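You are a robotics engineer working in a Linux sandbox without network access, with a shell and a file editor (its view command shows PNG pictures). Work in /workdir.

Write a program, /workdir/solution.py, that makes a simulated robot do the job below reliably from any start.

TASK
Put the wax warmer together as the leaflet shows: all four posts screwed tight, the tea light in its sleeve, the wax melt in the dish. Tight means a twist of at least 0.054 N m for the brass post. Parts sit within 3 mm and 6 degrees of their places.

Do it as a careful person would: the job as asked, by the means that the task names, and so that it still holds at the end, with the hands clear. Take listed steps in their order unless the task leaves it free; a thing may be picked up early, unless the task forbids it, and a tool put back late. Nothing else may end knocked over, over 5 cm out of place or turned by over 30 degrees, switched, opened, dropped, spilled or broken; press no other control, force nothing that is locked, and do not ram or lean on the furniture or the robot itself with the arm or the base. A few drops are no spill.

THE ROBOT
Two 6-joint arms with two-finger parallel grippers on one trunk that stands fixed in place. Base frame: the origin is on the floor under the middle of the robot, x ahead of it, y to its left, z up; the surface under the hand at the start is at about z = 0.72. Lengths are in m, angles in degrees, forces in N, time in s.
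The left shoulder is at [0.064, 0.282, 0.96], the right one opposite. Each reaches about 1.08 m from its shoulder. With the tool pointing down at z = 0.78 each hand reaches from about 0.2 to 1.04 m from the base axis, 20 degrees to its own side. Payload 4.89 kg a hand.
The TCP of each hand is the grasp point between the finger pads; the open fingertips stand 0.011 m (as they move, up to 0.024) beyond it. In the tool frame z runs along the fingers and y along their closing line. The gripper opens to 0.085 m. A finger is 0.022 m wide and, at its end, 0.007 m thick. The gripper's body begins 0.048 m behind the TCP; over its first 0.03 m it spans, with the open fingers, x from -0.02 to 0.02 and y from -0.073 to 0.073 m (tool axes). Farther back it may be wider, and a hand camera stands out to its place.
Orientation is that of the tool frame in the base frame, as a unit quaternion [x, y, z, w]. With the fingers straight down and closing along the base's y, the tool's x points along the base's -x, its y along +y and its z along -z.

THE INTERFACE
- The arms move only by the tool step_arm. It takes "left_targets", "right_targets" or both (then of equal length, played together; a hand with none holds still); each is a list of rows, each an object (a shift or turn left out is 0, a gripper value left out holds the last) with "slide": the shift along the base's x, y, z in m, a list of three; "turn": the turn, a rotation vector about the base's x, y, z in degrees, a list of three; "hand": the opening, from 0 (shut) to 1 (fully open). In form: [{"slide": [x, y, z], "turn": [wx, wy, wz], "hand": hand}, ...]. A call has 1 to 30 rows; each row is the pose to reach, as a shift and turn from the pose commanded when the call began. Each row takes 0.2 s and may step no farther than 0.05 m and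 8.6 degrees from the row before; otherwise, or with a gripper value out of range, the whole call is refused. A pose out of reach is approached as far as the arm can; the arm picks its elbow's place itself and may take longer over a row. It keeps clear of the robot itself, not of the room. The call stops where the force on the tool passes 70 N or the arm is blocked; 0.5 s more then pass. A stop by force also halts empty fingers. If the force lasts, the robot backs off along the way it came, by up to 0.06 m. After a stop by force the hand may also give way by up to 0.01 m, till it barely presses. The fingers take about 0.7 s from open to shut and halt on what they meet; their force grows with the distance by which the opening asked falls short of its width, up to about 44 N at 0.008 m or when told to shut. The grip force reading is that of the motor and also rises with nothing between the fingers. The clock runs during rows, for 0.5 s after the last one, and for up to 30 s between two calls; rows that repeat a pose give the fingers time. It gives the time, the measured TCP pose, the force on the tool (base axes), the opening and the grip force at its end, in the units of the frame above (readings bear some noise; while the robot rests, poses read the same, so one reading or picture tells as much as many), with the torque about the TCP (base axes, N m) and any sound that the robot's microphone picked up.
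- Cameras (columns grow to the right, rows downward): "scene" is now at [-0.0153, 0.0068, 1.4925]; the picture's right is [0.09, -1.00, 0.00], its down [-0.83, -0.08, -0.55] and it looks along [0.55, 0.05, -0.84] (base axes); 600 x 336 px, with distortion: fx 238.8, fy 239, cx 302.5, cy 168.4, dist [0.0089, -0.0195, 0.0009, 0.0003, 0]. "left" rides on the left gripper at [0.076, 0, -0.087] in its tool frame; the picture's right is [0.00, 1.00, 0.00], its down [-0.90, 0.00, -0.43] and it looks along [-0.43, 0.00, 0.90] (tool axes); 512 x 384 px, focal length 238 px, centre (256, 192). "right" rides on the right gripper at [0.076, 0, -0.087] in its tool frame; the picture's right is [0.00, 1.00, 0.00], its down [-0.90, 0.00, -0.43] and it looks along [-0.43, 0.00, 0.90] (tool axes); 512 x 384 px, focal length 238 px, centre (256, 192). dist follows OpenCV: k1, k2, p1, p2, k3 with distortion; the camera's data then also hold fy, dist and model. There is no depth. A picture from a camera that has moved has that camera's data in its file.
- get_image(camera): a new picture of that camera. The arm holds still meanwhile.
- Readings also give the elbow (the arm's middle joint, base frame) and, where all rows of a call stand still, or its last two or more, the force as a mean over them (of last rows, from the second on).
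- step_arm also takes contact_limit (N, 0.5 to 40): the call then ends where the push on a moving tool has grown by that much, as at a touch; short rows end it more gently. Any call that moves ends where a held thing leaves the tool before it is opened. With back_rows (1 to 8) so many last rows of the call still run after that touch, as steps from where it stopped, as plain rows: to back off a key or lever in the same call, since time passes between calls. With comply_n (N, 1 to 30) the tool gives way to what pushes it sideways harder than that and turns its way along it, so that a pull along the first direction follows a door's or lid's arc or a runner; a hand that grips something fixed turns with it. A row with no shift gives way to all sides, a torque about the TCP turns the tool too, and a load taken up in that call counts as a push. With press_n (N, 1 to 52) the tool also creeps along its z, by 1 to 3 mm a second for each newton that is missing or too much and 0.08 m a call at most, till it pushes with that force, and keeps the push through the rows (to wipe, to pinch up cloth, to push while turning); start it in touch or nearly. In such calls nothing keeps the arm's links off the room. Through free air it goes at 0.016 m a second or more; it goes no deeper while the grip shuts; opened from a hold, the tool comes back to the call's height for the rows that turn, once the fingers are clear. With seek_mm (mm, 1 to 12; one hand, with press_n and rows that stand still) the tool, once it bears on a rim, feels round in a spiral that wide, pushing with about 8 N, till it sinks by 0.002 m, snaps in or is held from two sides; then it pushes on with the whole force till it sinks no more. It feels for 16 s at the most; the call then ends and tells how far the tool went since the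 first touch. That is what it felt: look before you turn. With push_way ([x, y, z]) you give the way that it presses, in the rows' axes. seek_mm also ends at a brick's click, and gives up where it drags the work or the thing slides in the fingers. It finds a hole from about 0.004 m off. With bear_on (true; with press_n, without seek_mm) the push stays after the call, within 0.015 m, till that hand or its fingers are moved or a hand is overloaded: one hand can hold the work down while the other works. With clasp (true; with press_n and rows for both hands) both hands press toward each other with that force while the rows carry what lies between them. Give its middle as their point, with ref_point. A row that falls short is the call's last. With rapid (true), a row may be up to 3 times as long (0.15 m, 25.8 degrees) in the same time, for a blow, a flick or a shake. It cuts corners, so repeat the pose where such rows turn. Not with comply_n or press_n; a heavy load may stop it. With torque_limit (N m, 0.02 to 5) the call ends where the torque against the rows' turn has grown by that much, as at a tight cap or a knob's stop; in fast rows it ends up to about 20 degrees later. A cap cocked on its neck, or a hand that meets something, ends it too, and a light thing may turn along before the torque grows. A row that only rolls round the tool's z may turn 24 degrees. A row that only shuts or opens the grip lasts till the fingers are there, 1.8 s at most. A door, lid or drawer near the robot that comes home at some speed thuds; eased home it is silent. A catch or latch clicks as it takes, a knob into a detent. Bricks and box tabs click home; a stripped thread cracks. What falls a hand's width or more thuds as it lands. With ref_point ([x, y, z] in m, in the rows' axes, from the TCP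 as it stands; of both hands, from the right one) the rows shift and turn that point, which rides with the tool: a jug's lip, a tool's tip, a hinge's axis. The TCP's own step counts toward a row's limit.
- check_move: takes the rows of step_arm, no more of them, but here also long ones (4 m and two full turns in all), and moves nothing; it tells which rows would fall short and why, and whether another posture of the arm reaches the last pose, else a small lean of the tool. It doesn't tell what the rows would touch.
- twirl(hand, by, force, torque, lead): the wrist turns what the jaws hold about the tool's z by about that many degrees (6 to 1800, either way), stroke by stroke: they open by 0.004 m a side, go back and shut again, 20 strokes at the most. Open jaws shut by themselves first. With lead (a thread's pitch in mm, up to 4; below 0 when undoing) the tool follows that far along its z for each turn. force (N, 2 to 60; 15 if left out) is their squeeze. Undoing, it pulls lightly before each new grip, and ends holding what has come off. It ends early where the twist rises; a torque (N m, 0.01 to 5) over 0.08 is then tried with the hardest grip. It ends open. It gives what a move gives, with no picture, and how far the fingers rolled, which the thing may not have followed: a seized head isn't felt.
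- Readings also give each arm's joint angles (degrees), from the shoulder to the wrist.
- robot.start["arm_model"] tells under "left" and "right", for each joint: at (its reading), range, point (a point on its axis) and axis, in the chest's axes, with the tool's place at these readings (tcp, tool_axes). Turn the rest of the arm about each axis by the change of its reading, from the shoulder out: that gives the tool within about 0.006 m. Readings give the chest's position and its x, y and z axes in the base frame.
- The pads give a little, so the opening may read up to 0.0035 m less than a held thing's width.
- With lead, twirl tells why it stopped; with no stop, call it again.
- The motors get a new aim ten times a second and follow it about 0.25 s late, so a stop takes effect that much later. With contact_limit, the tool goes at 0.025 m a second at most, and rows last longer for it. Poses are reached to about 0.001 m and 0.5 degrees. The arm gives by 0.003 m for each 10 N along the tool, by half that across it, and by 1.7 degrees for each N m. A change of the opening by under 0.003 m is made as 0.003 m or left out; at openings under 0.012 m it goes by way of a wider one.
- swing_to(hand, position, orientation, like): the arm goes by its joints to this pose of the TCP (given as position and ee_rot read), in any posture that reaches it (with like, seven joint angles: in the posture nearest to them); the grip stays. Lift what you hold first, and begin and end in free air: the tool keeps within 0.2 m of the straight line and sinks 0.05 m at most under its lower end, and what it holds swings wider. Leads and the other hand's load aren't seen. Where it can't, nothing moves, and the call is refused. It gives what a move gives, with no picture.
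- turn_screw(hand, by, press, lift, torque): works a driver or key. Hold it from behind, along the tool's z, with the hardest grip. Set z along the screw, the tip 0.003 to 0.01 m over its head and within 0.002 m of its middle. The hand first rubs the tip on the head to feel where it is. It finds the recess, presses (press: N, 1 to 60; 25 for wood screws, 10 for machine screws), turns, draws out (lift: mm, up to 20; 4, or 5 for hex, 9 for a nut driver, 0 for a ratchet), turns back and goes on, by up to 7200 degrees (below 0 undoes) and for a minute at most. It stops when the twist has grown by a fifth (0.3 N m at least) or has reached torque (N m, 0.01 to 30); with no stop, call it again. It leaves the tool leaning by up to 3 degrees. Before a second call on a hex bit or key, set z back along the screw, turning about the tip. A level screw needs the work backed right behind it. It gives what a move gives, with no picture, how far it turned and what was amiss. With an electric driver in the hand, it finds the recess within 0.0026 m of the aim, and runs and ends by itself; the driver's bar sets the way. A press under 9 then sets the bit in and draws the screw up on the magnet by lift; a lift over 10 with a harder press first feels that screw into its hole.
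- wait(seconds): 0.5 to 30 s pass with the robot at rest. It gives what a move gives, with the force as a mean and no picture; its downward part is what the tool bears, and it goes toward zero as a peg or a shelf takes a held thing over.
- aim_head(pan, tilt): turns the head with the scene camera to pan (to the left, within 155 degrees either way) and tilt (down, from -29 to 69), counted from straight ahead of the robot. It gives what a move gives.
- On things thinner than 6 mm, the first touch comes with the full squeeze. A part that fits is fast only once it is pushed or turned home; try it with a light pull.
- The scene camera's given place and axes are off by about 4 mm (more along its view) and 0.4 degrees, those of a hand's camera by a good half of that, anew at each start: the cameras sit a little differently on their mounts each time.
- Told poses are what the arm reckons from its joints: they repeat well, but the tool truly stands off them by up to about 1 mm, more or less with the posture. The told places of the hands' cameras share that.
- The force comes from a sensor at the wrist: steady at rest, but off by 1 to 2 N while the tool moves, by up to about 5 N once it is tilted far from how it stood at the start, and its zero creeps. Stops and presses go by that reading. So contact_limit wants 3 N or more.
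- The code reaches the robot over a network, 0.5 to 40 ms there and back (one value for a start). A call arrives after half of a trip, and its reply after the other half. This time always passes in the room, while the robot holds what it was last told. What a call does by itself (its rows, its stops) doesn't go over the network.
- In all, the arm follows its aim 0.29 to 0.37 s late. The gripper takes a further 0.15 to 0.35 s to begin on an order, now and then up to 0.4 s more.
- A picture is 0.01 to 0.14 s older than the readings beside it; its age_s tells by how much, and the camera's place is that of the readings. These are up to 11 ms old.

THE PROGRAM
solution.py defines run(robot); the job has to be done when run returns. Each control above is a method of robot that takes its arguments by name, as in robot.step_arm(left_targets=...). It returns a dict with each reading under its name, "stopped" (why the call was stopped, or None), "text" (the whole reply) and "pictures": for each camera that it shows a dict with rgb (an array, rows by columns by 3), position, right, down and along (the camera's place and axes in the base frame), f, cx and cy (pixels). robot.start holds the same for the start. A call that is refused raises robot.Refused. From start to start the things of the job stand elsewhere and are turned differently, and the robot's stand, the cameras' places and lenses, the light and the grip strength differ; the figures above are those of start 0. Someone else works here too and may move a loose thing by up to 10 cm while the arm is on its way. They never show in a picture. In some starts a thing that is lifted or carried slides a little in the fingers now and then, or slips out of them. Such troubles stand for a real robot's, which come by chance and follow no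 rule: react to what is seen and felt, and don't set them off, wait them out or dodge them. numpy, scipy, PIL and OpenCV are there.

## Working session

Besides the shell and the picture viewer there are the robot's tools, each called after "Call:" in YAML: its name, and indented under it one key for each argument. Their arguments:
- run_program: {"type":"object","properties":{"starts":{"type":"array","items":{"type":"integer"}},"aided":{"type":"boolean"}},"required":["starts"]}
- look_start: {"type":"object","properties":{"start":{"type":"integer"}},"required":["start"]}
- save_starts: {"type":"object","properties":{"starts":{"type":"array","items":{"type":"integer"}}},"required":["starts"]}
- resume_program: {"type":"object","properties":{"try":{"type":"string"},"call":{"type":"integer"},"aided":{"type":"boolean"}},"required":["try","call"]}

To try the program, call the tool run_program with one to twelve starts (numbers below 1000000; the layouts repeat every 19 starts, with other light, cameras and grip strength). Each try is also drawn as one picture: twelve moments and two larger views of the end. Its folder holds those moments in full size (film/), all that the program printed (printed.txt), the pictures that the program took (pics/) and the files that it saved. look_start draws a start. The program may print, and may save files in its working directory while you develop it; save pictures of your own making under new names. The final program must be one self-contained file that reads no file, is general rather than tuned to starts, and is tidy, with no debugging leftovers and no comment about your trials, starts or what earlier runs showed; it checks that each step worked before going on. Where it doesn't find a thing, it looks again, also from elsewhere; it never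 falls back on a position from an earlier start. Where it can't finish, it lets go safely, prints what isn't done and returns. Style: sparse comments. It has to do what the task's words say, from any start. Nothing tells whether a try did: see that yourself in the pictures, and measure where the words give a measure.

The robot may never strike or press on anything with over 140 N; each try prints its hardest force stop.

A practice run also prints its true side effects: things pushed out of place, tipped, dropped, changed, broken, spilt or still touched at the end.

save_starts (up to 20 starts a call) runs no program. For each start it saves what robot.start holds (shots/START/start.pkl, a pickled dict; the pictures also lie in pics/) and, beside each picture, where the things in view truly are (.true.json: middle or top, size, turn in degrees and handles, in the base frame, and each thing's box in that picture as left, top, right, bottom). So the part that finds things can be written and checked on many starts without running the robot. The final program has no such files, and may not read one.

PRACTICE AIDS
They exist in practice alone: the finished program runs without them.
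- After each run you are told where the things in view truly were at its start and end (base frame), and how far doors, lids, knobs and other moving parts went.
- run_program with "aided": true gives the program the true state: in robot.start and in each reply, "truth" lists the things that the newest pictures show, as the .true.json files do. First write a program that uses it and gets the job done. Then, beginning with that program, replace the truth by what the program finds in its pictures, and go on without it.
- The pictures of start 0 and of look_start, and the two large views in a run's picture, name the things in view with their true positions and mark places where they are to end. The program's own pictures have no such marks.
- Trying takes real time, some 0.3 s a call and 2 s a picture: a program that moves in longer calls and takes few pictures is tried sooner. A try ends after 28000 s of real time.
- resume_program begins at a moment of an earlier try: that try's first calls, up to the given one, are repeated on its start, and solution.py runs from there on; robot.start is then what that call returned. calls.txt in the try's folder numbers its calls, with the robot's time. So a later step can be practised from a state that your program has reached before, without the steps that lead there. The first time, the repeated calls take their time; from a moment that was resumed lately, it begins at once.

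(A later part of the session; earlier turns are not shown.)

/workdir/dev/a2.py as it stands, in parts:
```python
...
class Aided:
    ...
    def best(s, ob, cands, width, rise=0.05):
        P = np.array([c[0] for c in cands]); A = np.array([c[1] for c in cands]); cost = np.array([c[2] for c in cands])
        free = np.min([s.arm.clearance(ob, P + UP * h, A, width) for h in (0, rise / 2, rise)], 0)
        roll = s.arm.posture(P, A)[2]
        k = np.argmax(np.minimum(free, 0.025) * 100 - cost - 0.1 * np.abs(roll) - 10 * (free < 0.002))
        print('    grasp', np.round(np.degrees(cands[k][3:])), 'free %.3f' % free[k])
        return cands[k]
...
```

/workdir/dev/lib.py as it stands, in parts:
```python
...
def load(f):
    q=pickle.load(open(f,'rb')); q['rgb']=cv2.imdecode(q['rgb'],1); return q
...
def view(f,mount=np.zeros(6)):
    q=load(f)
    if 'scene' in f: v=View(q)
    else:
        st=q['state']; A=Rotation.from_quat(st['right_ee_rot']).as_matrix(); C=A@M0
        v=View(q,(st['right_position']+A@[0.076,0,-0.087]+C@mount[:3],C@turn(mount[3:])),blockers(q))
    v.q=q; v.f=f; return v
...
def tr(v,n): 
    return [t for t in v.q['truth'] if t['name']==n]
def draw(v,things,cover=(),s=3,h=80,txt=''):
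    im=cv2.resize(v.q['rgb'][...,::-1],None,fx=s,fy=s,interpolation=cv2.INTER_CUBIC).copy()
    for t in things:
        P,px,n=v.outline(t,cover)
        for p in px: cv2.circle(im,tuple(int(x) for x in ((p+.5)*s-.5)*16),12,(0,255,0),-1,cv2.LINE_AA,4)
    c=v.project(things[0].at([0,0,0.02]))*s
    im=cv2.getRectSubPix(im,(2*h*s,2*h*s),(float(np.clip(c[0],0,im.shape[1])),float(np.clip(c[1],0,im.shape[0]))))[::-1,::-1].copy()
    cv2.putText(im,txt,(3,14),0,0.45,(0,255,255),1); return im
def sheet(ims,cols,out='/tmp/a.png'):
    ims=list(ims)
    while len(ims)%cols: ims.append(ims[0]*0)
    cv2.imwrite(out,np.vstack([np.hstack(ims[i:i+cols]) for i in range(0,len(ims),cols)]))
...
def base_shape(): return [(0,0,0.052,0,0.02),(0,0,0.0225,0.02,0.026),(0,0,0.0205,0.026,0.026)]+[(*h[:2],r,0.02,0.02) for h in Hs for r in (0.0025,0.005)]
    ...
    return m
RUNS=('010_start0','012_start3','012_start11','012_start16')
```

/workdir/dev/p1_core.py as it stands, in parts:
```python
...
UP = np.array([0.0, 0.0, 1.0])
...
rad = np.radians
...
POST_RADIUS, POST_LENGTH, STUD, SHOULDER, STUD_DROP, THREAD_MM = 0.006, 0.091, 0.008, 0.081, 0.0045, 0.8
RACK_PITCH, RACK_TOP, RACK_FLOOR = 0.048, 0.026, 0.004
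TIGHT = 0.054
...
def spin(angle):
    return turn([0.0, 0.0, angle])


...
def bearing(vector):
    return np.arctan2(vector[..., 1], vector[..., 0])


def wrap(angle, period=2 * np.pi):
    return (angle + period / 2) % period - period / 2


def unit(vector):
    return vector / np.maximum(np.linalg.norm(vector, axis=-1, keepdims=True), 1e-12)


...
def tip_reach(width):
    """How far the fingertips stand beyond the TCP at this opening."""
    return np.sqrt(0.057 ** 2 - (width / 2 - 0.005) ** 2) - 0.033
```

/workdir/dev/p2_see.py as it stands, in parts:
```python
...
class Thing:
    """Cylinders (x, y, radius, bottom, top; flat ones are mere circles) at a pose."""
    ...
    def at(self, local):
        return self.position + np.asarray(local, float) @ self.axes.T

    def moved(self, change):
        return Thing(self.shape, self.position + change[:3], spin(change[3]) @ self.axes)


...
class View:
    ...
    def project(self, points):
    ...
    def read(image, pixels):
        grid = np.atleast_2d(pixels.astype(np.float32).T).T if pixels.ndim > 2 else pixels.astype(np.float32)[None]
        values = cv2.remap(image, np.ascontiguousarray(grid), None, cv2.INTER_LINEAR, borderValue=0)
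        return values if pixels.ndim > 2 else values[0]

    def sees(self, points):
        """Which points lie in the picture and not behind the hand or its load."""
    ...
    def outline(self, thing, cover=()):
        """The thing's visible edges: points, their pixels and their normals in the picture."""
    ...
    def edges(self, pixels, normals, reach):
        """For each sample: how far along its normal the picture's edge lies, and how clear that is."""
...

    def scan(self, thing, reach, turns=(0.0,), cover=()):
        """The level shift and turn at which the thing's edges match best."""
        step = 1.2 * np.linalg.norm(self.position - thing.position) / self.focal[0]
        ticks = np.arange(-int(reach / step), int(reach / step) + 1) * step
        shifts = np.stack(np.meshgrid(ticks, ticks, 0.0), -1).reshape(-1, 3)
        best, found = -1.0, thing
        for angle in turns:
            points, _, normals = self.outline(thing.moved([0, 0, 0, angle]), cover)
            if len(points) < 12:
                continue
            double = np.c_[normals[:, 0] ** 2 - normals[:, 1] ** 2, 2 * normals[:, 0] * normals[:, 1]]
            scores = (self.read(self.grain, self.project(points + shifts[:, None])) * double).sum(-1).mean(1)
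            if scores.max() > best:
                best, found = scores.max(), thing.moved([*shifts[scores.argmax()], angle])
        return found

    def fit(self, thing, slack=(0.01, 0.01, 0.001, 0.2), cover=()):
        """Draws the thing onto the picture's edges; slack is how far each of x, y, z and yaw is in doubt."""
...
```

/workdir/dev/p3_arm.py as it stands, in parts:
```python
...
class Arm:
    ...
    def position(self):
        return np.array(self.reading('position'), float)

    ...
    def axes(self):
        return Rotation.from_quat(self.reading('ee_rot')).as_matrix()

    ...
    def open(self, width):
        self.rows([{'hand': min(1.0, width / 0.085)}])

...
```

```bash
cd /workdir; cat > /tmp/t4.py <<'E'
exec(open('/workdir/dev/lib.py').read())
M=pickle.load(open('/tmp/M.pkl','rb'))
RK={'010_start0':(0.59,0.337),'012_start3':(0.64,0.287),'012_start11':(0.64,0.387),'012_start16':(0.69,0.287)}
ZB={'010_start0':-1.07,'012_start3':-.76,'012_start11':-.59,'012_start16':-.97}
for R in RUNS[1:]:
    for f in sorted(glob.glob(f'runs/{R}/*.pkl'))[31:]:
        v=view(f,M[R]); c=np.array([RK[R][0],RK[R][1]-0.072,0.72])
        T=Thing([(0,y,0.0066,0.026,0.026) for y in (-0.072,-0.024,0.024,0.072)],c,np.eye(3))
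        if v.sees(T.at([[0,y,0.026] for y in (-0.08,-0.024,0.024,0.08)])).sum()<4 or np.linalg.norm(v.position-c)>0.27: continue
        t=v.fit(v.scan(T,0.005),(0.01,0.01,0.005,0.05))
        P,px,nn=v.outline(t); m,cc=v.edges(px,nn,2.); L=(P-t.position); L[:,2]=0; L[:,1]=wrap(L[:,1]-0.024,0.048); J=((v.project(P+unit(L)*1e-3)-px)*nn).sum(1)
        print(f[9:].ljust(32),(t.position-c)*1000-[0,0,ZB[R]],'%.2f sup %.2f dr %.2f'%(np.degrees(t.yaw),t.support,np.median(m/J)))
E
python3 /tmp/t4.py
```

```text
start3/045_seesleeve.pkl         [ 0.18 -0.32  2.13] 0.04 sup 0.91 dr -0.40
```

```bash
cd /workdir; cat > /tmp/t4.py <<'E'
exec(open('/workdir/dev/lib.py').read())
M=pickle.load(open('/tmp/M.pkl','rb'))
RK={'010_start0':(0.59,0.337),'012_start3':(0.64,0.287),'012_start11':(0.64,0.387),'012_start16':(0.69,0.287)}
ZB={'010_start0':-1.07,'012_start3':-.76,'012_start11':-.59,'012_start16':-.97}
H=0.028
def post(x,y,z,lo=0): return [(x,y,0.006,z+max(lo,0.008),z+0.081),(x,y,0.003,z+0.081,z+0.087)]
ims=[]
for R in RUNS:
    z=0.72+ZB[R]/1000; c=np.array([RK[R][0],RK[R][1]-0.072,z]); Y=(-0.072,-0.024,0.024,0.072)
    for k,(f,g) in enumerate(zip(sorted(glob.glob(f'runs/{R}/*_rack.pkl')),sorted(glob.glob(f'runs/{R}/*liftpost.pkl')))):
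        v=view(f,M[R])
        T=Thing([(0,y,0.0063,H,H) for y in Y[:k]]+sum([post(0,y,0.004,H-0.004) for y in Y[k:]],[]),c,np.eye(3))
        t=v.fit(v.scan(T,0.012),(0.01,0.01,0.0004,0.03))
        w=view(g,M[R]); hole=Thing([(0,0,0.0063,H,H)],c+[0,Y[k],0],np.eye(3)); h=w.fit(w.scan(hole,0.004),(0.01,0.01,0.00001,0.03))
        print(f[9:].ljust(28),(t.at([0,Y[k],0])-hole.position)*1000,'%.2f sup %.2f'%(np.degrees(t.yaw),t.support),'hole',(h.position-hole.position)*1000,'%.2f'%h.support)
        if R in RUNS[1:3]: ims.append(draw(v,[Thing([],c+[0,Y[k],0.03],np.eye(3)) if 0 else t],txt=f[9:],h=75))
sheet(ims,4)
E
python3 /tmp/t4.py
```

```text
start0/007_rack.pkl          [-0.13 -0.89  0.03] -0.03 sup 0.71 hole [ 0.08 -0.45  0.  ] 1.00
start0/016_rack.pkl          [-0.15 -0.86 -0.17] 0.17 sup 0.66 hole [ 0.18 -0.62  0.  ] 1.00
start0/025_rack.pkl          [ 0.13 -0.46 -0.27] 0.20 sup 0.68 hole [ 0.18 -0.34  0.  ] 1.00
start0/034_rack.pkl          [ 0.02 -0.7  -0.39] 0.55 sup 0.75 hole [ 0.08 -0.71  0.  ] 0.99
start3/007_rack.pkl          [-0.74 -0.42 -0.08] -0.26 sup 0.63 hole [-0.62 -0.22 -0.  ] 0.99
start3/013_rack.pkl          [-0.37  0.06 -0.19] 0.08 sup 0.67 hole [-0.44  0.38 -0.  ] 0.99
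start3/019_rack.pkl          [-0.84  0.02 -0.27] 0.15 sup 0.65 hole [-0.44  0.25 -0.  ] 0.99
start3/025_rack.pkl          [-0.77  0.02  0.04] 0.29 sup 0.69 hole [-0.25  0.14 -0.  ] 0.99
start11/007_rack.pkl         [-0.43 -0.02 -0.07] -0.33 sup 0.69 hole [-0.11  0.5   0.  ] 1.00
start11/013_rack.pkl         [-0.34 -0.01 -0.06] -0.23 sup 0.69 hole [-0.16  0.66  0.  ] 1.00
start11/019_rack.pkl         [-0.35  0.36 -0.22] -0.27 sup 0.72 hole [-0.1   0.47  0.  ] 1.00
start11/025_rack.pkl         [-0.34  0.09 -0.37] -0.04 sup 0.72 hole [-0.11  0.51  0.  ] 1.00
start16/007_rack.pkl         [-0.5  -0.35 -0.04] 0.04 sup 0.68 hole [ 0.18 -0.   -0.  ] 0.99
start16/013_rack.pkl         [-0.31 -0.34 -0.22] 0.30 sup 0.73 hole [-0.15 -0.35 -0.  ] 0.99
start16/019_rack.pkl         [ 0.07 -0.3  -0.37] 0.22 sup 0.73 hole [ 0.2 -0.3 -0. ] 0.99
start16/025_rack.pkl         [-0.39 -0.34 -0.15] 0.46 sup 0.72 hole [-0.35 -0.17 -0.  ] 0.99
```

View /tmp/a.png

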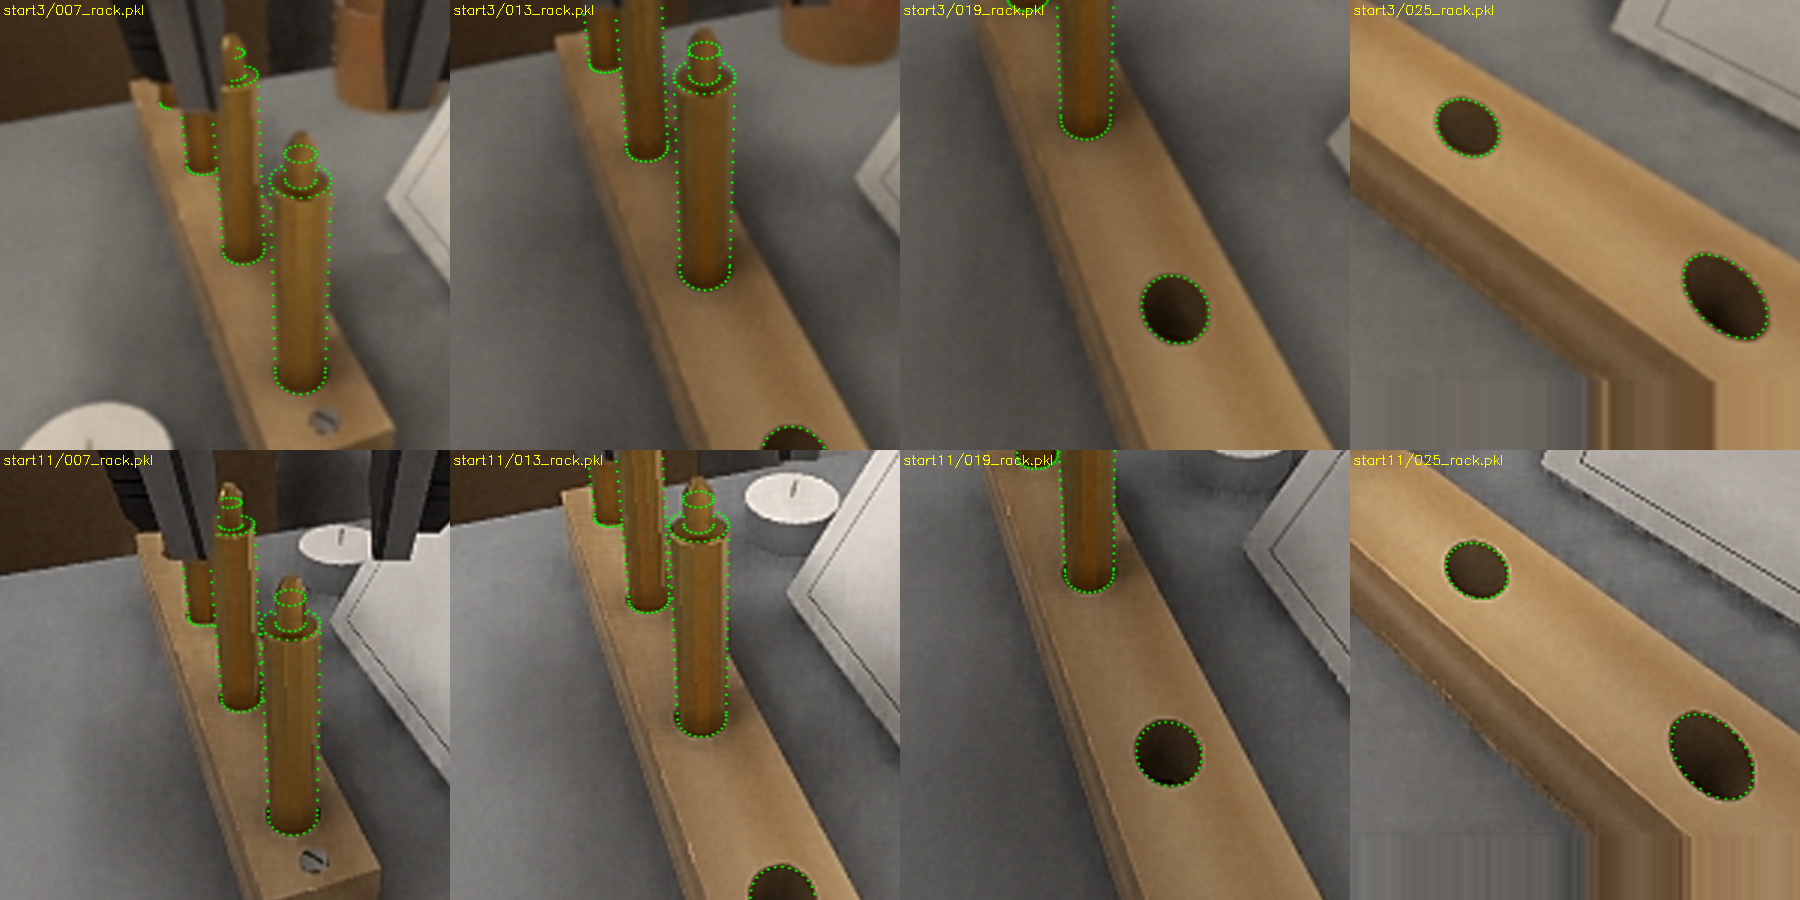

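```bash
cd /workdir; python3 - <<'E'
s=open('dev/p2_see.py').read()
old=s[s.index("    def scan("):s.index("        best, found = -1.0")]
new='''    def scan(self, thing, reach, turns=(0.0,), sink=0.0, cover=()):
        """The shift (level within reach, down by up to sink) and turn at which the thing's edges match best."""
        step = 1.2 * np.linalg.norm(self.position - thing.position) / self.focal[0]
        ticks = np.arange(-int(reach / step), int(reach / step) + 1) * step
        shifts = np.stack(np.meshgrid(ticks, ticks, -np.arange(0, sink + 1e-6, step)), -1).reshape(-1, 3)
'''
s=s.replace(old,new)
open('dev/p2_see.py','w').write(s)
s=open('dev/p1_core.py').read()
s=s.replace("0.048, 0.026, 0.004","0.048, 0.028, 0.004")
open('dev/p1_core.py','w').write(s)
E
cat >> dev/lib.py <<'E'
RK={'010_start0':(0.59,0.337),'012_start3':(0.64,0.287),'012_start11':(0.64,0.387),'012_start16':(0.69,0.287)}
ZB={'010_start0':-1.07,'012_start3':-.76,'012_start11':-.59,'012_start16':-.97}
def post(x,y,z,lo=0): return [(x,y,0.006,z+max(lo,0.008),z+0.081),(x,y,0.003,z+0.081,z+0.087)]
E
cat > /tmp/t5.py <<'E'
exec(open('/workdir/dev/lib.py').read())
M=pickle.load(open('/tmp/M.pkl','rb'))
ims=[]
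for R in RUNS:
    for f in sorted(glob.glob(f'runs/{R}/*liftpost.pkl')+glob.glob(f'runs/{R}/*carrypost.pkl')+glob.glob(f'runs/{R}/*overhole.pkl')):
        v=view(f,M[R]); st=v.q['state']; P=np.array(st['right_position']); A=Rotation.from_quat(st['right_ee_rot']).as_matrix()
        G=P+A[:,2]*(tip_reach(0.012)-0.012); T=Thing(post(0,0,0)+[(0,0,0.002,0.001,0.008)],G-UP*0.066,np.eye(3))
        t=v.fit(v.scan(T.moved([0,0,0.002,0]),0,sink=0.022),(0.0005,0.0005,0.005,0.01)); t2=v.fit(t,(0.005,0.005,0.005,0.01))
        p=min(tr(v,'brass post'),key=lambda p:np.linalg.norm(p['centre']-G)); h=spin(bearing(-A[:,0]))
        print(f[9:].ljust(28),(t.position-T.position)@h*1000,(t2.position-T.position)@h*1000,'sup %.2f'%t.support,'true',(p['centre']-UP*0.0455-T.position)@h*1000)
        if R==RUNS[3]: ims.append(draw(v,[t2],txt=f[9:],h=110,s=2))
sheet(ims[:8],4)
E
python3 /tmp/t5.py
```

```text
start0/010_liftpost.pkl      [ 0.11  0.16 -1.43] [ 4.05  0.03 -5.33] sup 0.73 true [-0.15  0.44 -0.2 ]
start0/011_carrypost.pkl     [ 0.16  0.09 -1.31] [ 2.67  0.07 -3.82] sup 0.89 true [-0.29 -0.48 -0.31]
start0/012_overhole.pkl      [ 0.14  0.13 -1.07] [ 3.34  0.1  -4.22] sup 0.70 true [ 0.18  0.01 -0.31]
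start0/019_liftpost.pkl      [ 0.1   0.16 -0.46] [ 2.83  0.1  -3.15] sup 0.76 true [-0.35  0.18  0.16]
start0/020_carrypost.pkl     [ 0.09  0.21 -0.88] [ 1.45  0.29 -2.2 ] sup 0.60 true [-0.49 -0.18 -0.6 ]
start0/021_overhole.pkl      [ 0.1   0.26 -0.44] [ 1.53  0.28 -1.88] sup 0.82 true [ 0.07 -0.09 -0.12]
start0/028_liftpost.pkl      [ 0.05  0.05 -0.34] [ 1.31  0.04 -1.57] sup 0.69 true [-0.2  -0.26  0.07]
start0/029_carrypost.pkl     [ 0.12 -0.1  -0.78] [ 2.48 -0.12 -3.11] sup 0.85 true [0.03 0.14 0.2 ]
start0/030_overhole.pkl      [ 0.07 -0.13 -0.48] [ 2.12 -0.15 -2.46] sup 0.66 true [ 0.23 -0.05  0.1 ]
start0/037_liftpost.pkl      [ 0.21  0.   -0.79] [ 4.46  0.07 -4.91] sup 0.86 true [0.26 0.11 0.4 ]
start0/038_carrypost.pkl     [ 0.18 -0.17 -0.7 ] [ 3.78 -0.21 -4.25] sup 0.85 true [ 0.76  0.39 -0.29]
start0/039_overhole.pkl      [ 0.22 -0.06 -0.76] [ 4.21 -0.08 -4.6 ] sup 0.80 true [0.61 0.37 0.3 ]
start3/008_liftpost.pkl      [ 0.09  0.4  -0.  ] [ 3.98  0.26 -3.91] sup 0.63 true [ 0.62 -0.97  0.5 ]
start3/009_carrypost.pkl     [ 0.2  -0.27  0.48] [ 6.29 -0.35 -5.52] sup 0.77 true [-0.05 -0.61  0.05]
start3/010_overhole.pkl      [ 0.21 -0.06  0.25] [ 6.13 -0.09 -5.53] sup 0.71 true [ 0.1  -0.42 -0.13]
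start3/014_liftpost.pkl      [0.11 0.27 0.45] [ 4.22  0.1  -3.54] sup 0.56 true [ 0.11 -0.25 -0.54]
start3/015_carrypost.pkl     [ 0.13  0.37 -0.08] [ 3.51  0.32 -3.42] sup 0.68 true [ 0.44  0.15 -0.2 ]
start3/016_overhole.pkl      [ 0.15 -0.12  0.66] [ 3.82 -0.14 -3.  ] sup 0.79 true [ 0.37 -0.86  0.38]
start3/020_liftpost.pkl      [ 0.08  0.33 -1.04] [ 3.21  0.22 -4.1 ] sup 0.67 true [-0.02 -0.99 -0.28]
start3/021_carrypost.pkl     [ 0.19  0.25 -0.7 ] [ 5.08  0.22 -5.57] sup 0.78 true [-0.04 -0.38 -0.53]
start3/022_overhole.pkl      [ 0.2   0.18 -0.69] [ 5.09  0.17 -5.59] sup 0.68 true [-0.03 -0.3  -0.11]
start3/026_liftpost.pkl      [ 0.21 -0.18 -0.61] [ 4.68 -0.19 -5.05] sup 0.87 true [-0.55 -0.68 -0.72]
start3/027_carrypost.pkl     [ 0.16 -0.23 -0.49] [ 4.76 -0.22 -5.01] sup 0.81 true [ 0.67 -0.59 -0.21]
start3/028_overhole.pkl      [ 0.2  -0.06 -0.37] [ 6.24 -0.17 -6.25] sup 0.65 true [ 0.39 -0.03 -0.12]
start11/008_liftpost.pkl     [0.01 0.24 0.32] [-0.07  0.28  0.38] sup 0.67 true [-0.1   0.2   0.69]
start11/009_carrypost.pkl    [ 0.14 -0.18  0.21] [ 2.8  -0.11 -2.22] sup 0.80 true [-0.34 -0.18  1.11]
start11/010_overhole.pkl     [0.13 0.03 0.7 ] [ 2.68  0.09 -1.67] sup 0.80 true [ 0.26 -0.03  0.76]
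start11/014_liftpost.pkl     [-0.01  0.21 -0.18] [ 0.08  0.23 -0.26] sup 0.88 true [-0.24 -0.26 -0.5 ]
start11/015_carrypost.pkl    [0.09 0.12 0.16] [ 4.11  0.41 -3.46] sup 0.73 true [-0.29 -0.07 -0.44]
start11/016_overhole.pkl     [ 0.04 -0.01  2.1 ] [1.31 0.05 1.2 ] sup 0.24 true [-1.04 -0.28 -0.39]
start11/020_liftpost.pkl     [ 0.08 -0.04 -0.37] [ 2.79 -0.06 -2.93] sup 0.77 true [ 0.19 -0.76 -0.5 ]
start11/021_carrypost.pkl    [ 0.16  0.09 -0.17] [ 4.3   0.26 -4.01] sup 0.82 true [ 0.33 -0.17 -0.62]
start11/022_overhole.pkl     [0.18 0.1  0.11] [ 4.34  0.23 -3.79] sup 0.78 true [ 0.13 -0.18 -0.42]
start11/026_liftpost.pkl     [0.13 0.34 0.89] [ 3.47  0.52 -2.28] sup 0.93 true [-0.06 -0.1   0.62]
start11/027_carrypost.pkl    [0.13 0.33 0.92] [ 3.39  0.54 -2.21] sup 0.86 true [ 0.   -0.26  0.38]
start11/028_overhole.pkl     [0.15 0.25 1.06] [ 3.67  0.45 -2.08] sup 0.79 true [ 0.29 -0.38  0.68]
start16/008_liftpost.pkl     [ 0.15 -0.21 -0.67] [ 4.27 -0.18 -4.62] sup 0.68 true [-0.23  0.26 -0.81]
start16/009_carrypost.pkl    [ 0.07 -0.6  -1.06] [ 1.32 -0.64 -2.18] sup 0.82 true [ 0.2  -0.02 -0.62]
start16/010_overhole.pkl     [  0.05  -0.18 -13.11] [  2.08  -0.09 -13.71] sup 0.55 true [ -0.     0.26 -11.1 ]
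start16/014_liftpost.pkl     [ 0.12  0.07 -0.73] [ 4.24  0.11 -4.7 ] sup 0.67 true [ 0.2  -0.13 -0.02]
start16/015_carrypost.pkl    [ 0.15 -0.11 -0.51] [ 4.47  0.04 -4.63] sup 0.70 true [-0.39  0.31  0.17]
start16/016_overhole.pkl     [ 0.2  -0.06 -0.53] [ 5.4   0.08 -5.41] sup 0.73 true [-0.73  0.08  0.07]
start16/020_liftpost.pkl     [ 0.09 -0.11  0.03] [ 3.34 -0.23 -2.92] sup 0.62 true [ 0.62 -0.51  0.04]
start16/021_carrypost.pkl    [ 0.14 -0.16 -1.05] [ 3.29 -0.17 -4.14] sup 0.87 true [ 0.1  -0.03 -0.1 ]
start16/022_overhole.pkl     [ 0.01 -0.07  0.14] [ 0.16 -0.07  0.03] sup 0.78 true [ 0.04 -0.15 -0.1 ]
start16/026_liftpost.pkl     [ 0.2  -0.4  -1.18] [ 4.27 -0.35 -5.16] sup 0.88 true [-0.19 -0.38  0.49]
start16/027_carrypost.pkl    [ 0.13 -0.05 -1.13] [ 3.52 -0.04 -4.39] sup 0.79 true [ 0.   -0.41  0.29]
start16/028_overhole.pkl     [ 0.12 -0.22 -1.  ] [ 2.58 -0.17 -3.36] sup 0.77 true [-0.3  -0.72  0.1 ]
```

View /tmp/a.png

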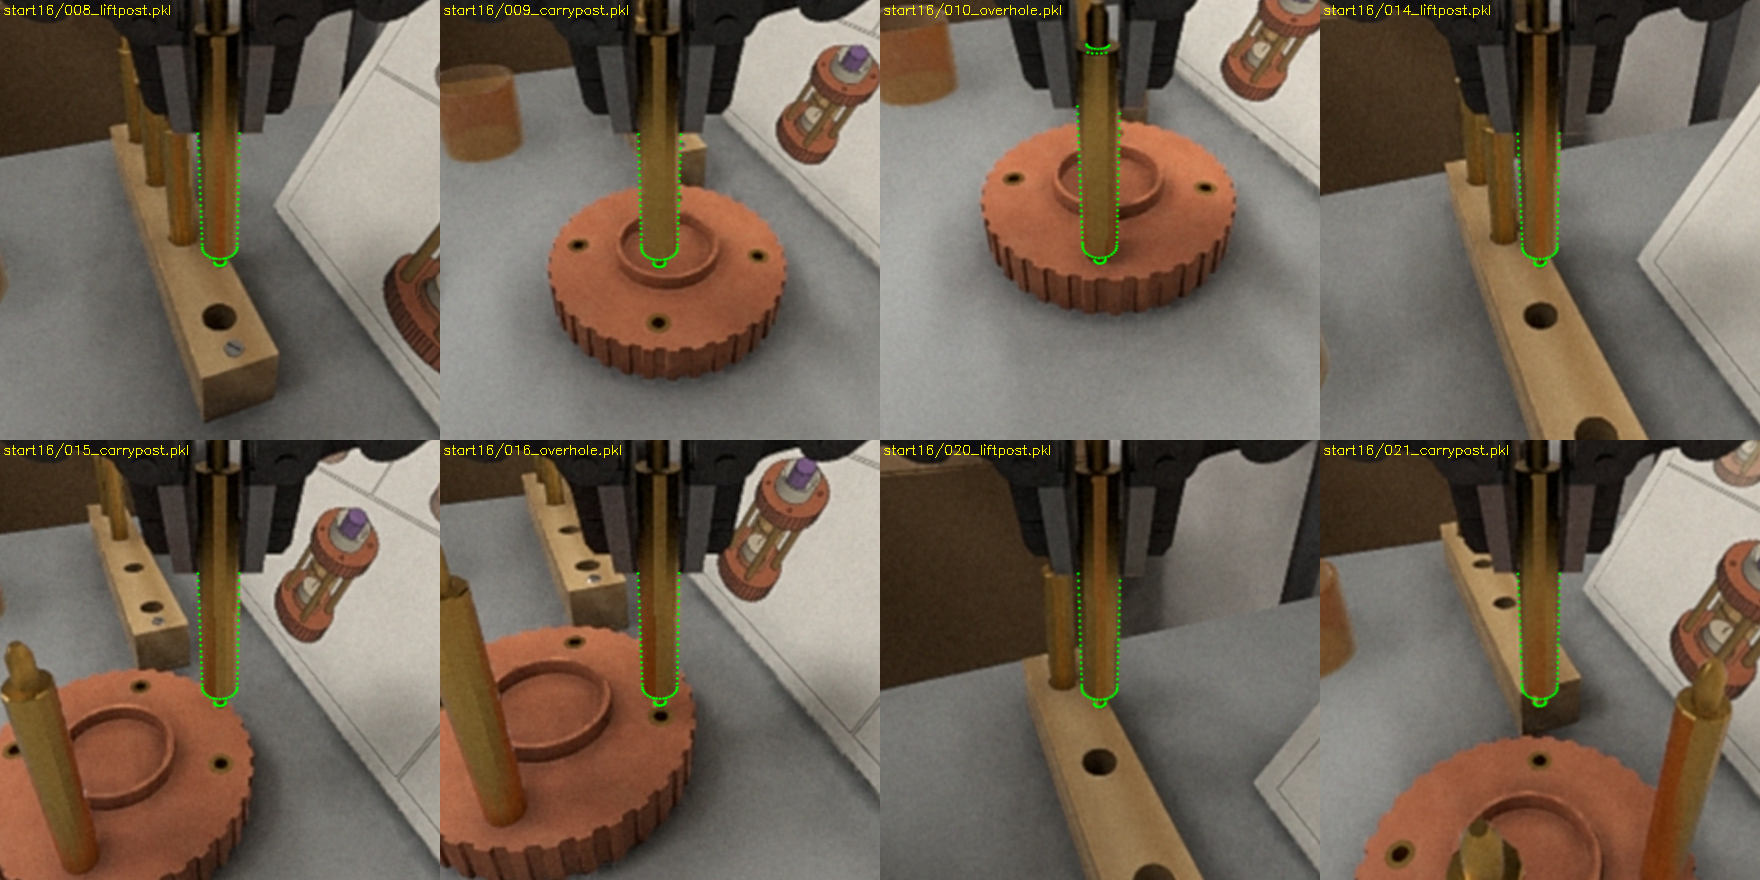

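```bash
cd /workdir; cat > /tmp/t6.py <<'E'
exec(open('/workdir/dev/lib.py').read())
import time
M=pickle.load(open('/tmp/M.pkl','rb'))
def lift(sh,z): return [(x,y,r,a+z,b+z) for x,y,r,a,b in sh]
SH={'tealight':lift([(0,0,0.019,0,0.0157)],0.02),'sleeve':lift([(0,0,0.027,0,0.046),(0,0,0.024,0.046,0.046)],0.02),
'topring':lift([(0,0,0.0519,0,0.015),(0,0,0.0235,0.015,0.015)]+[(*h[:2],0.0035,0.015,0.015) for h in Hs],0.092),
'dish':lift([(0,0,0.029,0.008,0.024),(0,0,0.0255,0.024,0.024)],0.099),'waxmelt':lift([(0,0,0.0153,0,0.02)],0.113)}
ims=[]
for R in RUNS[1:]:
    posts=[];parts=[];y0=None
    for f in sorted(glob.glob(f'runs/{R}/*.pkl')):
        tag=f.split('_')[-1][:-4]
        if tag=='beforetwirl': posts.append(0.0155)
        if tag=='tight': posts[-1]=0.012
        if tag.startswith('placed'): parts.append(tag[6:])
        if not (tag in('carrypost','beforetwirl','tight') or tag.startswith('placed') or tag.startswith('carry')): continue
        v=view(f,M[R]); b=tr(v,'warmer base')
        if not b: print(f,'no base'); continue
        b=b[0]
        sh=base_shape()[:3]+[c for k,h in enumerate(Hs) for c in ([(*h[:2],r,0.02,0.02) for r in (0.0025,0.005)] if k>=len(posts) else post(*h[:2],posts[k]))]+sum([SH[p] for p in parts],[])
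        T=Thing(sh,np.r_[b['centre'][:2],0.72+ZB[R]/1000],spin(rad(b['yaw']+45)))
        t0=time.time(); s=v.scan(T.moved([0.004,-0.005,0,0.03]),0.012,rad(np.arange(-44,45,2.))); t=v.fit(s); dt=time.time()-t0
        print(f[9:-4].ljust(28),(t.position-T.position)*1000,'%.2f sup %.2f  %.1fs'%(np.degrees(wrap(t.yaw-T.yaw)),t.support,dt))
        if R==RUNS[2] and int(f.split('/')[-1][:3])>20: ims.append(draw(v,[t],txt=f[9:],h=110,s=2))
sheet(ims[-12:],4)
E
python3 /tmp/t6.py
```

```text
start3/009_carrypost         [-0.17  0.14 -0.41] 0.07 sup 0.60  1.3s
start3/011_beforetwirl       [-0.53 -0.39 -0.64] -0.14 sup 0.74  0.8s
start3/012_tight             [-0.7  -0.47 -0.29] -0.11 sup 0.62  0.9s
start3/015_carrypost         [-0.19  0.4  -0.7 ] -0.20 sup 0.53  0.8s
start3/017_beforetwirl       [-1.04  0.66 -0.47] -0.31 sup 0.70  1.2s
start3/018_tight             [ 0.7   0.72 -1.19] 0.03 sup 0.53  0.6s
start3/021_carrypost         [-0.47  1.01 -0.69] 0.32 sup 0.54  1.5s
start3/023_beforetwirl       [-0.61  0.63 -0.49] -0.07 sup 0.69  0.8s
start3/024_tight             [-0.76  0.5  -0.03] -0.45 sup 0.61  1.2s
start3/027_carrypost         [-0.67  0.3  -0.21] -0.48 sup 0.50  2.3s
start3/029_beforetwirl       [-1.37 -0.08 -0.73] 0.57 sup 0.62  0.7s
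start3/030_tight             [-1.13 -0.33 -0.16] 0.07 sup 0.54  1.4s
start3/035_carrytealight     [-0.92 -0.06  0.15] 0.17 sup 0.56  0.9s
start3/038_placedtealight    [-0.92  0.32 -0.03] 0.09 sup 0.54  1.1s
start3/049_carrysleeve       [-0.83  0.37 -0.72] 0.12 sup 0.54  0.8s
start3/052_placedsleeve      [-0.63  0.02 -0.38] 0.17 sup 0.56  1.0s
start3/057_carrytopring      [-0.57  0.3  -0.21] 0.20 sup 0.30  1.0s
start3/060_placedtopring     [-0.15 -0.07  0.27] 0.03 sup 0.71  0.6s
start3/065_carrydish         [-0.32 -0.16 -0.01] 0.20 sup 0.55  0.6s
start3/068_placeddish        [-0.26 -0.02  0.19] 0.11 sup 0.76  0.6s
start3/073_carrywaxmelt      [-0.19 -0.05  0.27] -0.03 sup 0.71  0.6s
start3/076_placedwaxmelt     [-0.21 -0.09  0.12] 0.23 sup 0.74  0.6s
start11/009_carrypost        [-0.37  1.56 -0.72] 0.24 sup 0.56  0.8s
start11/011_beforetwirl      [-0.16 -0.37 -0.07] -0.55 sup 0.79  0.7s
start11/012_tight            [ 0.34  0.41 -0.25] -0.38 sup 0.65  0.6s
start11/015_carrypost        [-0.03  0.55 -0.15] -0.42 sup 0.69  1.5s
start11/017_beforetwirl      [-0.59 -0.12 -0.7 ] -0.88 sup 0.68  0.6s
start11/018_tight            [-0.2   0.54 -0.31] -0.10 sup 0.63  1.0s
start11/021_carrypost        [-0.42  0.88 -0.44] -0.08 sup 0.66  1.6s
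start11/023_beforetwirl      [-0.73 -0.09 -0.12] 0.14 sup 0.70  0.8s
start11/024_tight            [-0.35  0.78 -0.35] -0.28 sup 0.66  1.0s
start11/027_carrypost        [ 0.22  1.18 -0.36] -0.10 sup 0.60  0.9s
start11/029_beforetwirl      [ 0.22  0.47 -0.61] -0.20 sup 0.67  1.3s
start11/030_tight            [-0.33  0.45 -0.28] -0.50 sup 0.69  0.7s
start11/041_carrytealight    [-0.05  0.13  0.05] -0.51 sup 0.59  0.9s
start11/044_placedtealight   [-0.21  0.32 -0.45] -0.39 sup 0.64  1.0s
start11/049_carrysleeve      [-0.33  0.31 -0.26] -0.32 sup 0.57  0.8s
start11/052_placedsleeve     [-0.13  0.17 -0.1 ] -0.18 sup 0.68  1.0s
start11/057_carrytopring     [-0.44 -0.12 -1.48] -1.23 sup 0.33  0.9s
start11/060_placedtopring    [-0.44 -0.04  0.32] -0.16 sup 0.77  0.6s
start11/065_carrydish        [-0.62  0.17 -0.11] 0.08 sup 0.58  0.6s
start11/068_placeddish       [-0.34 -0.07  0.06] 0.01 sup 0.80  0.6s
start11/073_carrywaxmelt     [-0.26  0.3   0.6 ] -0.05 sup 0.73  0.6s
start11/076_placedwaxmelt    [-0.09  0.25  0.24] 0.03 sup 0.79  0.6s
start16/009_carrypost        [ 0.44  0.98 -0.68] 0.04 sup 0.56  0.8s
start16/011_beforetwirl      [-0.42  0.06 -0.86] 0.31 sup 0.79  0.8s
start16/012_tight            [ 0.55  1.25 -0.86] 0.54 sup 0.55  0.5s
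start16/015_carrypost        [ 0.23  1.13 -1.03] -0.15 sup 0.58  1.1s
start16/017_beforetwirl      [-0.7  -0.07 -0.92] 0.60 sup 0.70  0.6s
start16/018_tight            [-0.42  0.13 -0.3 ] -0.26 sup 0.61  1.0s
start16/021_carrypost        [-0.01  0.05 -0.3 ] -0.29 sup 0.59  1.8s
start16/023_beforetwirl      [-0.24  0.37 -0.8 ] -0.47 sup 0.67  0.7s
start16/024_tight            [-0.12 -0.15 -0.48] -0.52 sup 0.59  1.0s
start16/027_carrypost        [ 1.14 -0.22 -1.  ] 0.12 sup 0.55  1.4s
start16/029_beforetwirl      [-0.53 -0.03 -0.31] 0.33 sup 0.59  1.4s
start16/030_tight            [-0.18 -0.28 -0.04] -0.50 sup 0.60  0.9s
start16/035_carrytealight    [ 0.03 -0.25  0.19] 0.06 sup 0.56  1.0s
start16/038_placedtealight   [-0.27 -0.22 -0.15] -0.15 sup 0.60  1.1s
start16/043_carrysleeve      [ 0.03 -0.54 -0.82] -0.43 sup 0.57  0.9s
start16/046_placedsleeve     [-0.56 -0.34 -0.33] 0.55 sup 0.67  1.1s
start16/051_carrytopring     [-0.01 -0.18 -1.54] -0.01 sup 0.31  1.1s
start16/054_placedtopring    [ 0.31 -0.25  0.25] 0.45 sup 0.72  0.7s
```

View /tmp/a.png

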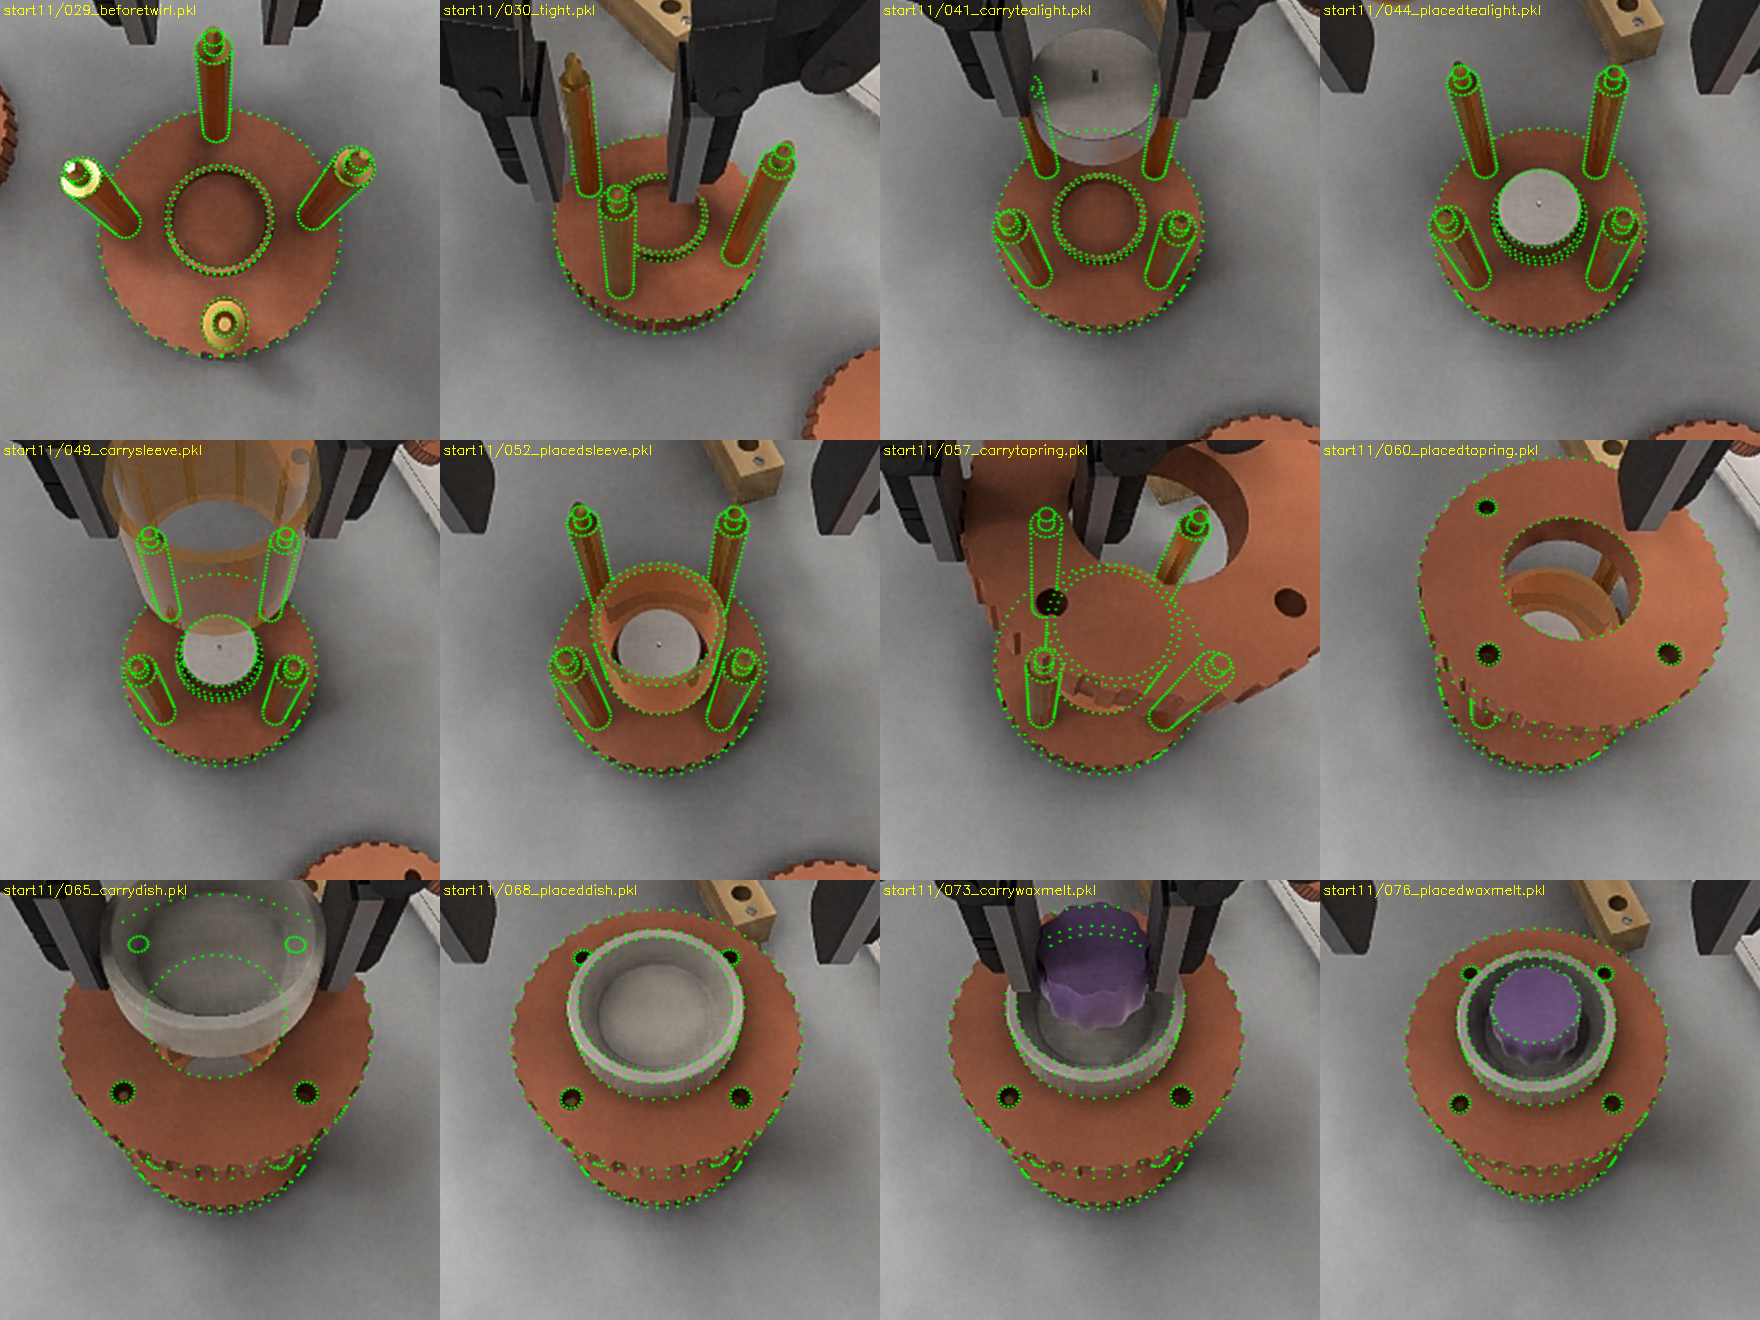

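```bash
cd /workdir; cat > /tmp/t7.py <<'E'
exec(open('/workdir/dev/lib.py').read())
M=pickle.load(open('/tmp/M.pkl','rb'))
def shape(posts,R0,Rp,ci,co,top=0.02):
    return [(0,0,R0,0,0.02),(0,0,co,0.02,0.026),(0,0,ci,0.026,0.026)]+[c for k,h in enumerate(Hs) for c in ([(*h[:2],r,top,top) for r in (0.0025,0.005)] if k>=len(posts) else [(*h[:2],Rp,posts[k]+0.008,posts[k]+0.081),(*h[:2],0.003,posts[k]+0.081,posts[k]+0.087)])]
data=[]
for R in RUNS:
    posts=[]
    for f in sorted(glob.glob(f'runs/{R}/*.pkl'))[:43]:
        tag=f.split('_')[-1][:-4]
        if tag=='beforetwirl': posts.append(0.0155)
        if tag=='tight': posts[-1]=0.012
        if tag not in('cal','carrypost','beforetwirl','tight'): continue
        v=view(f,M[R]); b=tr(v,'warmer base')[0]
        if R==RUNS[0] and tag!='cal' : continue
        T=Thing(shape(posts,0.052,0.006,0.0205,0.0225),np.r_[b['centre'][:2],0.72+ZB[R]/1000],spin(rad(b['yaw']+45)))
        data.append((R,tag,v,list(posts),T,v.fit(v.scan(T,0.003))))
for par in ((0.052,0.006,0.0205,0.0225),(0.0517,0.006,0.0205,0.0225),(0.052,0.0058,0.0205,0.0225),(0.0517,0.0058,0.0205,0.0225),(0.0517,0.0058,0.0202,0.0225),(0.0517,0.0058,0.0205,0.023),(0.0517,0.0058,0.0205,0.0225,0.0203),(0.0514,0.0057,0.0205,0.0225)):
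  for zs in (0.002,0.0002):
    out={}
    for R,tag,v,posts,T,t0 in data:
        t=v.fit(Thing(shape(posts,*par),np.r_[t0.position[:2],T.position[2]],t0.axes),(0.01,0.01,zs,0.2))
        h=spin(bearing(v.axes[:,2])); out.setdefault(tag,[]).append(np.r_[(t.position-T.position)@h*1000,t.support])
    print(np.array(par)*1000,zs,' '.join(f'{k} {np.mean(o,0)}' for k,o in out.items()), np.std(out['carrypost'],0)[:3])
E
python3 /tmp/t7.py
```

```text
[52.   6.  20.5 22.5] 0.002 cal [-0.05  0.04 -0.02  0.69] carrypost [ 0.7   0.31 -0.61  0.58] beforetwirl [ 0.56 -0.25 -0.64  0.7 ] tight [ 0.15  0.34 -0.4   0.61] [0.54 0.49 0.31]
[52.   6.  20.5 22.5] 0.0002 cal [-0.06  0.04  0.01  0.69] carrypost [ 0.34  0.3  -0.14  0.58] beforetwirl [ 0.37 -0.25 -0.08  0.69] tight [ 0.02  0.34 -0.04  0.61] [0.4  0.42 0.04]
[51.7  6.  20.5 22.5] 0.002 cal [-0.21  0.05  0.3   0.7 ] carrypost [ 0.43  0.3  -0.26  0.59] beforetwirl [ 0.41 -0.26 -0.28  0.71] tight [-0.04  0.33  0.03  0.63] [0.45 0.46 0.23]
[51.7  6.  20.5 22.5] 0.0002 cal [-0.12  0.05  0.11  0.69] carrypost [ 0.26  0.3  -0.05  0.59] beforetwirl [ 0.34 -0.26 -0.04  0.71] tight [-0.04  0.33  0.02  0.63] [0.4  0.42 0.05]
[52.   5.8 20.5 22.5] 0.002 cal [-0.05  0.04 -0.02  0.69] carrypost [ 0.58  0.32 -0.53  0.6 ] beforetwirl [ 0.44 -0.24 -0.49  0.74] tight [ 0.07  0.37 -0.35  0.64] [0.55 0.48 0.3 ]
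[52.   5.8 20.5 22.5] 0.0002 cal [-0.06  0.04  0.01  0.69] carrypost [ 0.27  0.31 -0.12  0.6 ] beforetwirl [ 0.3  -0.24 -0.07  0.73] tight [-0.05  0.36 -0.04  0.64] [0.41 0.42 0.05]
[51.7  5.8 20.5 22.5] 0.002 cal [-0.21  0.05  0.3   0.7 ] carrypost [ 0.31  0.32 -0.18  0.61] beforetwirl [ 0.31 -0.25 -0.17  0.75] tight [-0.13  0.36  0.08  0.66] [0.45 0.46 0.22]
[51.7  5.8 20.5 22.5] 0.0002 cal [-0.12  0.05  0.11  0.69] carrypost [ 0.19  0.31 -0.03  0.61] beforetwirl [ 0.27 -0.25 -0.02  0.75] tight [-0.11  0.36  0.02  0.66] [0.4  0.42 0.06]
[51.7  5.8 20.2 22.5] 0.002 cal [-0.29  0.04  0.5   0.69] carrypost [ 0.22  0.32 -0.05  0.6 ] beforetwirl [ 0.26 -0.25  0.02  0.76] tight [-0.18  0.37  0.26  0.66] [0.44 0.45 0.21]
[51.7  5.8 20.2 22.5] 0.0002 cal [-0.15  0.04  0.17  0.69] carrypost [0.16 0.32 0.01 0.61] beforetwirl [ 0.27 -0.24  0.    0.76] tight [-0.12  0.37  0.05  0.66] [0.4  0.42 0.06]
[51.7  5.8 20.5 23. ] 0.002 cal [-0.16  0.05  0.18  0.67] carrypost [ 0.4   0.34 -0.25  0.62] beforetwirl [ 0.38 -0.25 -0.28  0.75] tight [-0.1   0.37 -0.05  0.65] [0.51 0.47 0.22]
[51.7  5.8 20.5 23. ] 0.0002 cal [-0.1   0.06  0.08  0.66] carrypost [ 0.25  0.34 -0.05  0.62] beforetwirl [ 0.3  -0.25 -0.04  0.75] tight [-0.1   0.36 -0.01  0.65] [0.45 0.43 0.06]
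[51.7  5.8 20.5 22.5 20.3] 0.002 cal [-0.24  0.04  0.21  0.7 ] carrypost [ 0.28  0.32 -0.21  0.61] beforetwirl [ 0.31 -0.25 -0.21  0.75] tight [-0.13  0.36  0.05  0.66] [0.45 0.46 0.22]
[51.7  5.8 20.5 22.5 20.3] 0.0002 cal [-0.17  0.05  0.08  0.71] carrypost [ 0.14  0.32 -0.04  0.61] beforetwirl [ 0.25 -0.25 -0.03  0.76] tight [-0.12  0.36  0.01  0.66] [0.39 0.42 0.06]
[51.4  5.7 20.5 22.5] 0.002 cal [-0.28  0.05  0.51  0.69] carrypost [0.06 0.32 0.12 0.61] beforetwirl [ 0.13 -0.25  0.23  0.77] tight [-0.31  0.37  0.47  0.67] [0.39 0.46 0.23]
[51.4  5.7 20.5 22.5] 0.0002 cal [-0.12  0.05  0.14  0.69] carrypost [0.12 0.32 0.03 0.61] beforetwirl [ 0.2  -0.25  0.03  0.77] tight [-0.18  0.37  0.07  0.67] [0.39 0.43 0.05]
```

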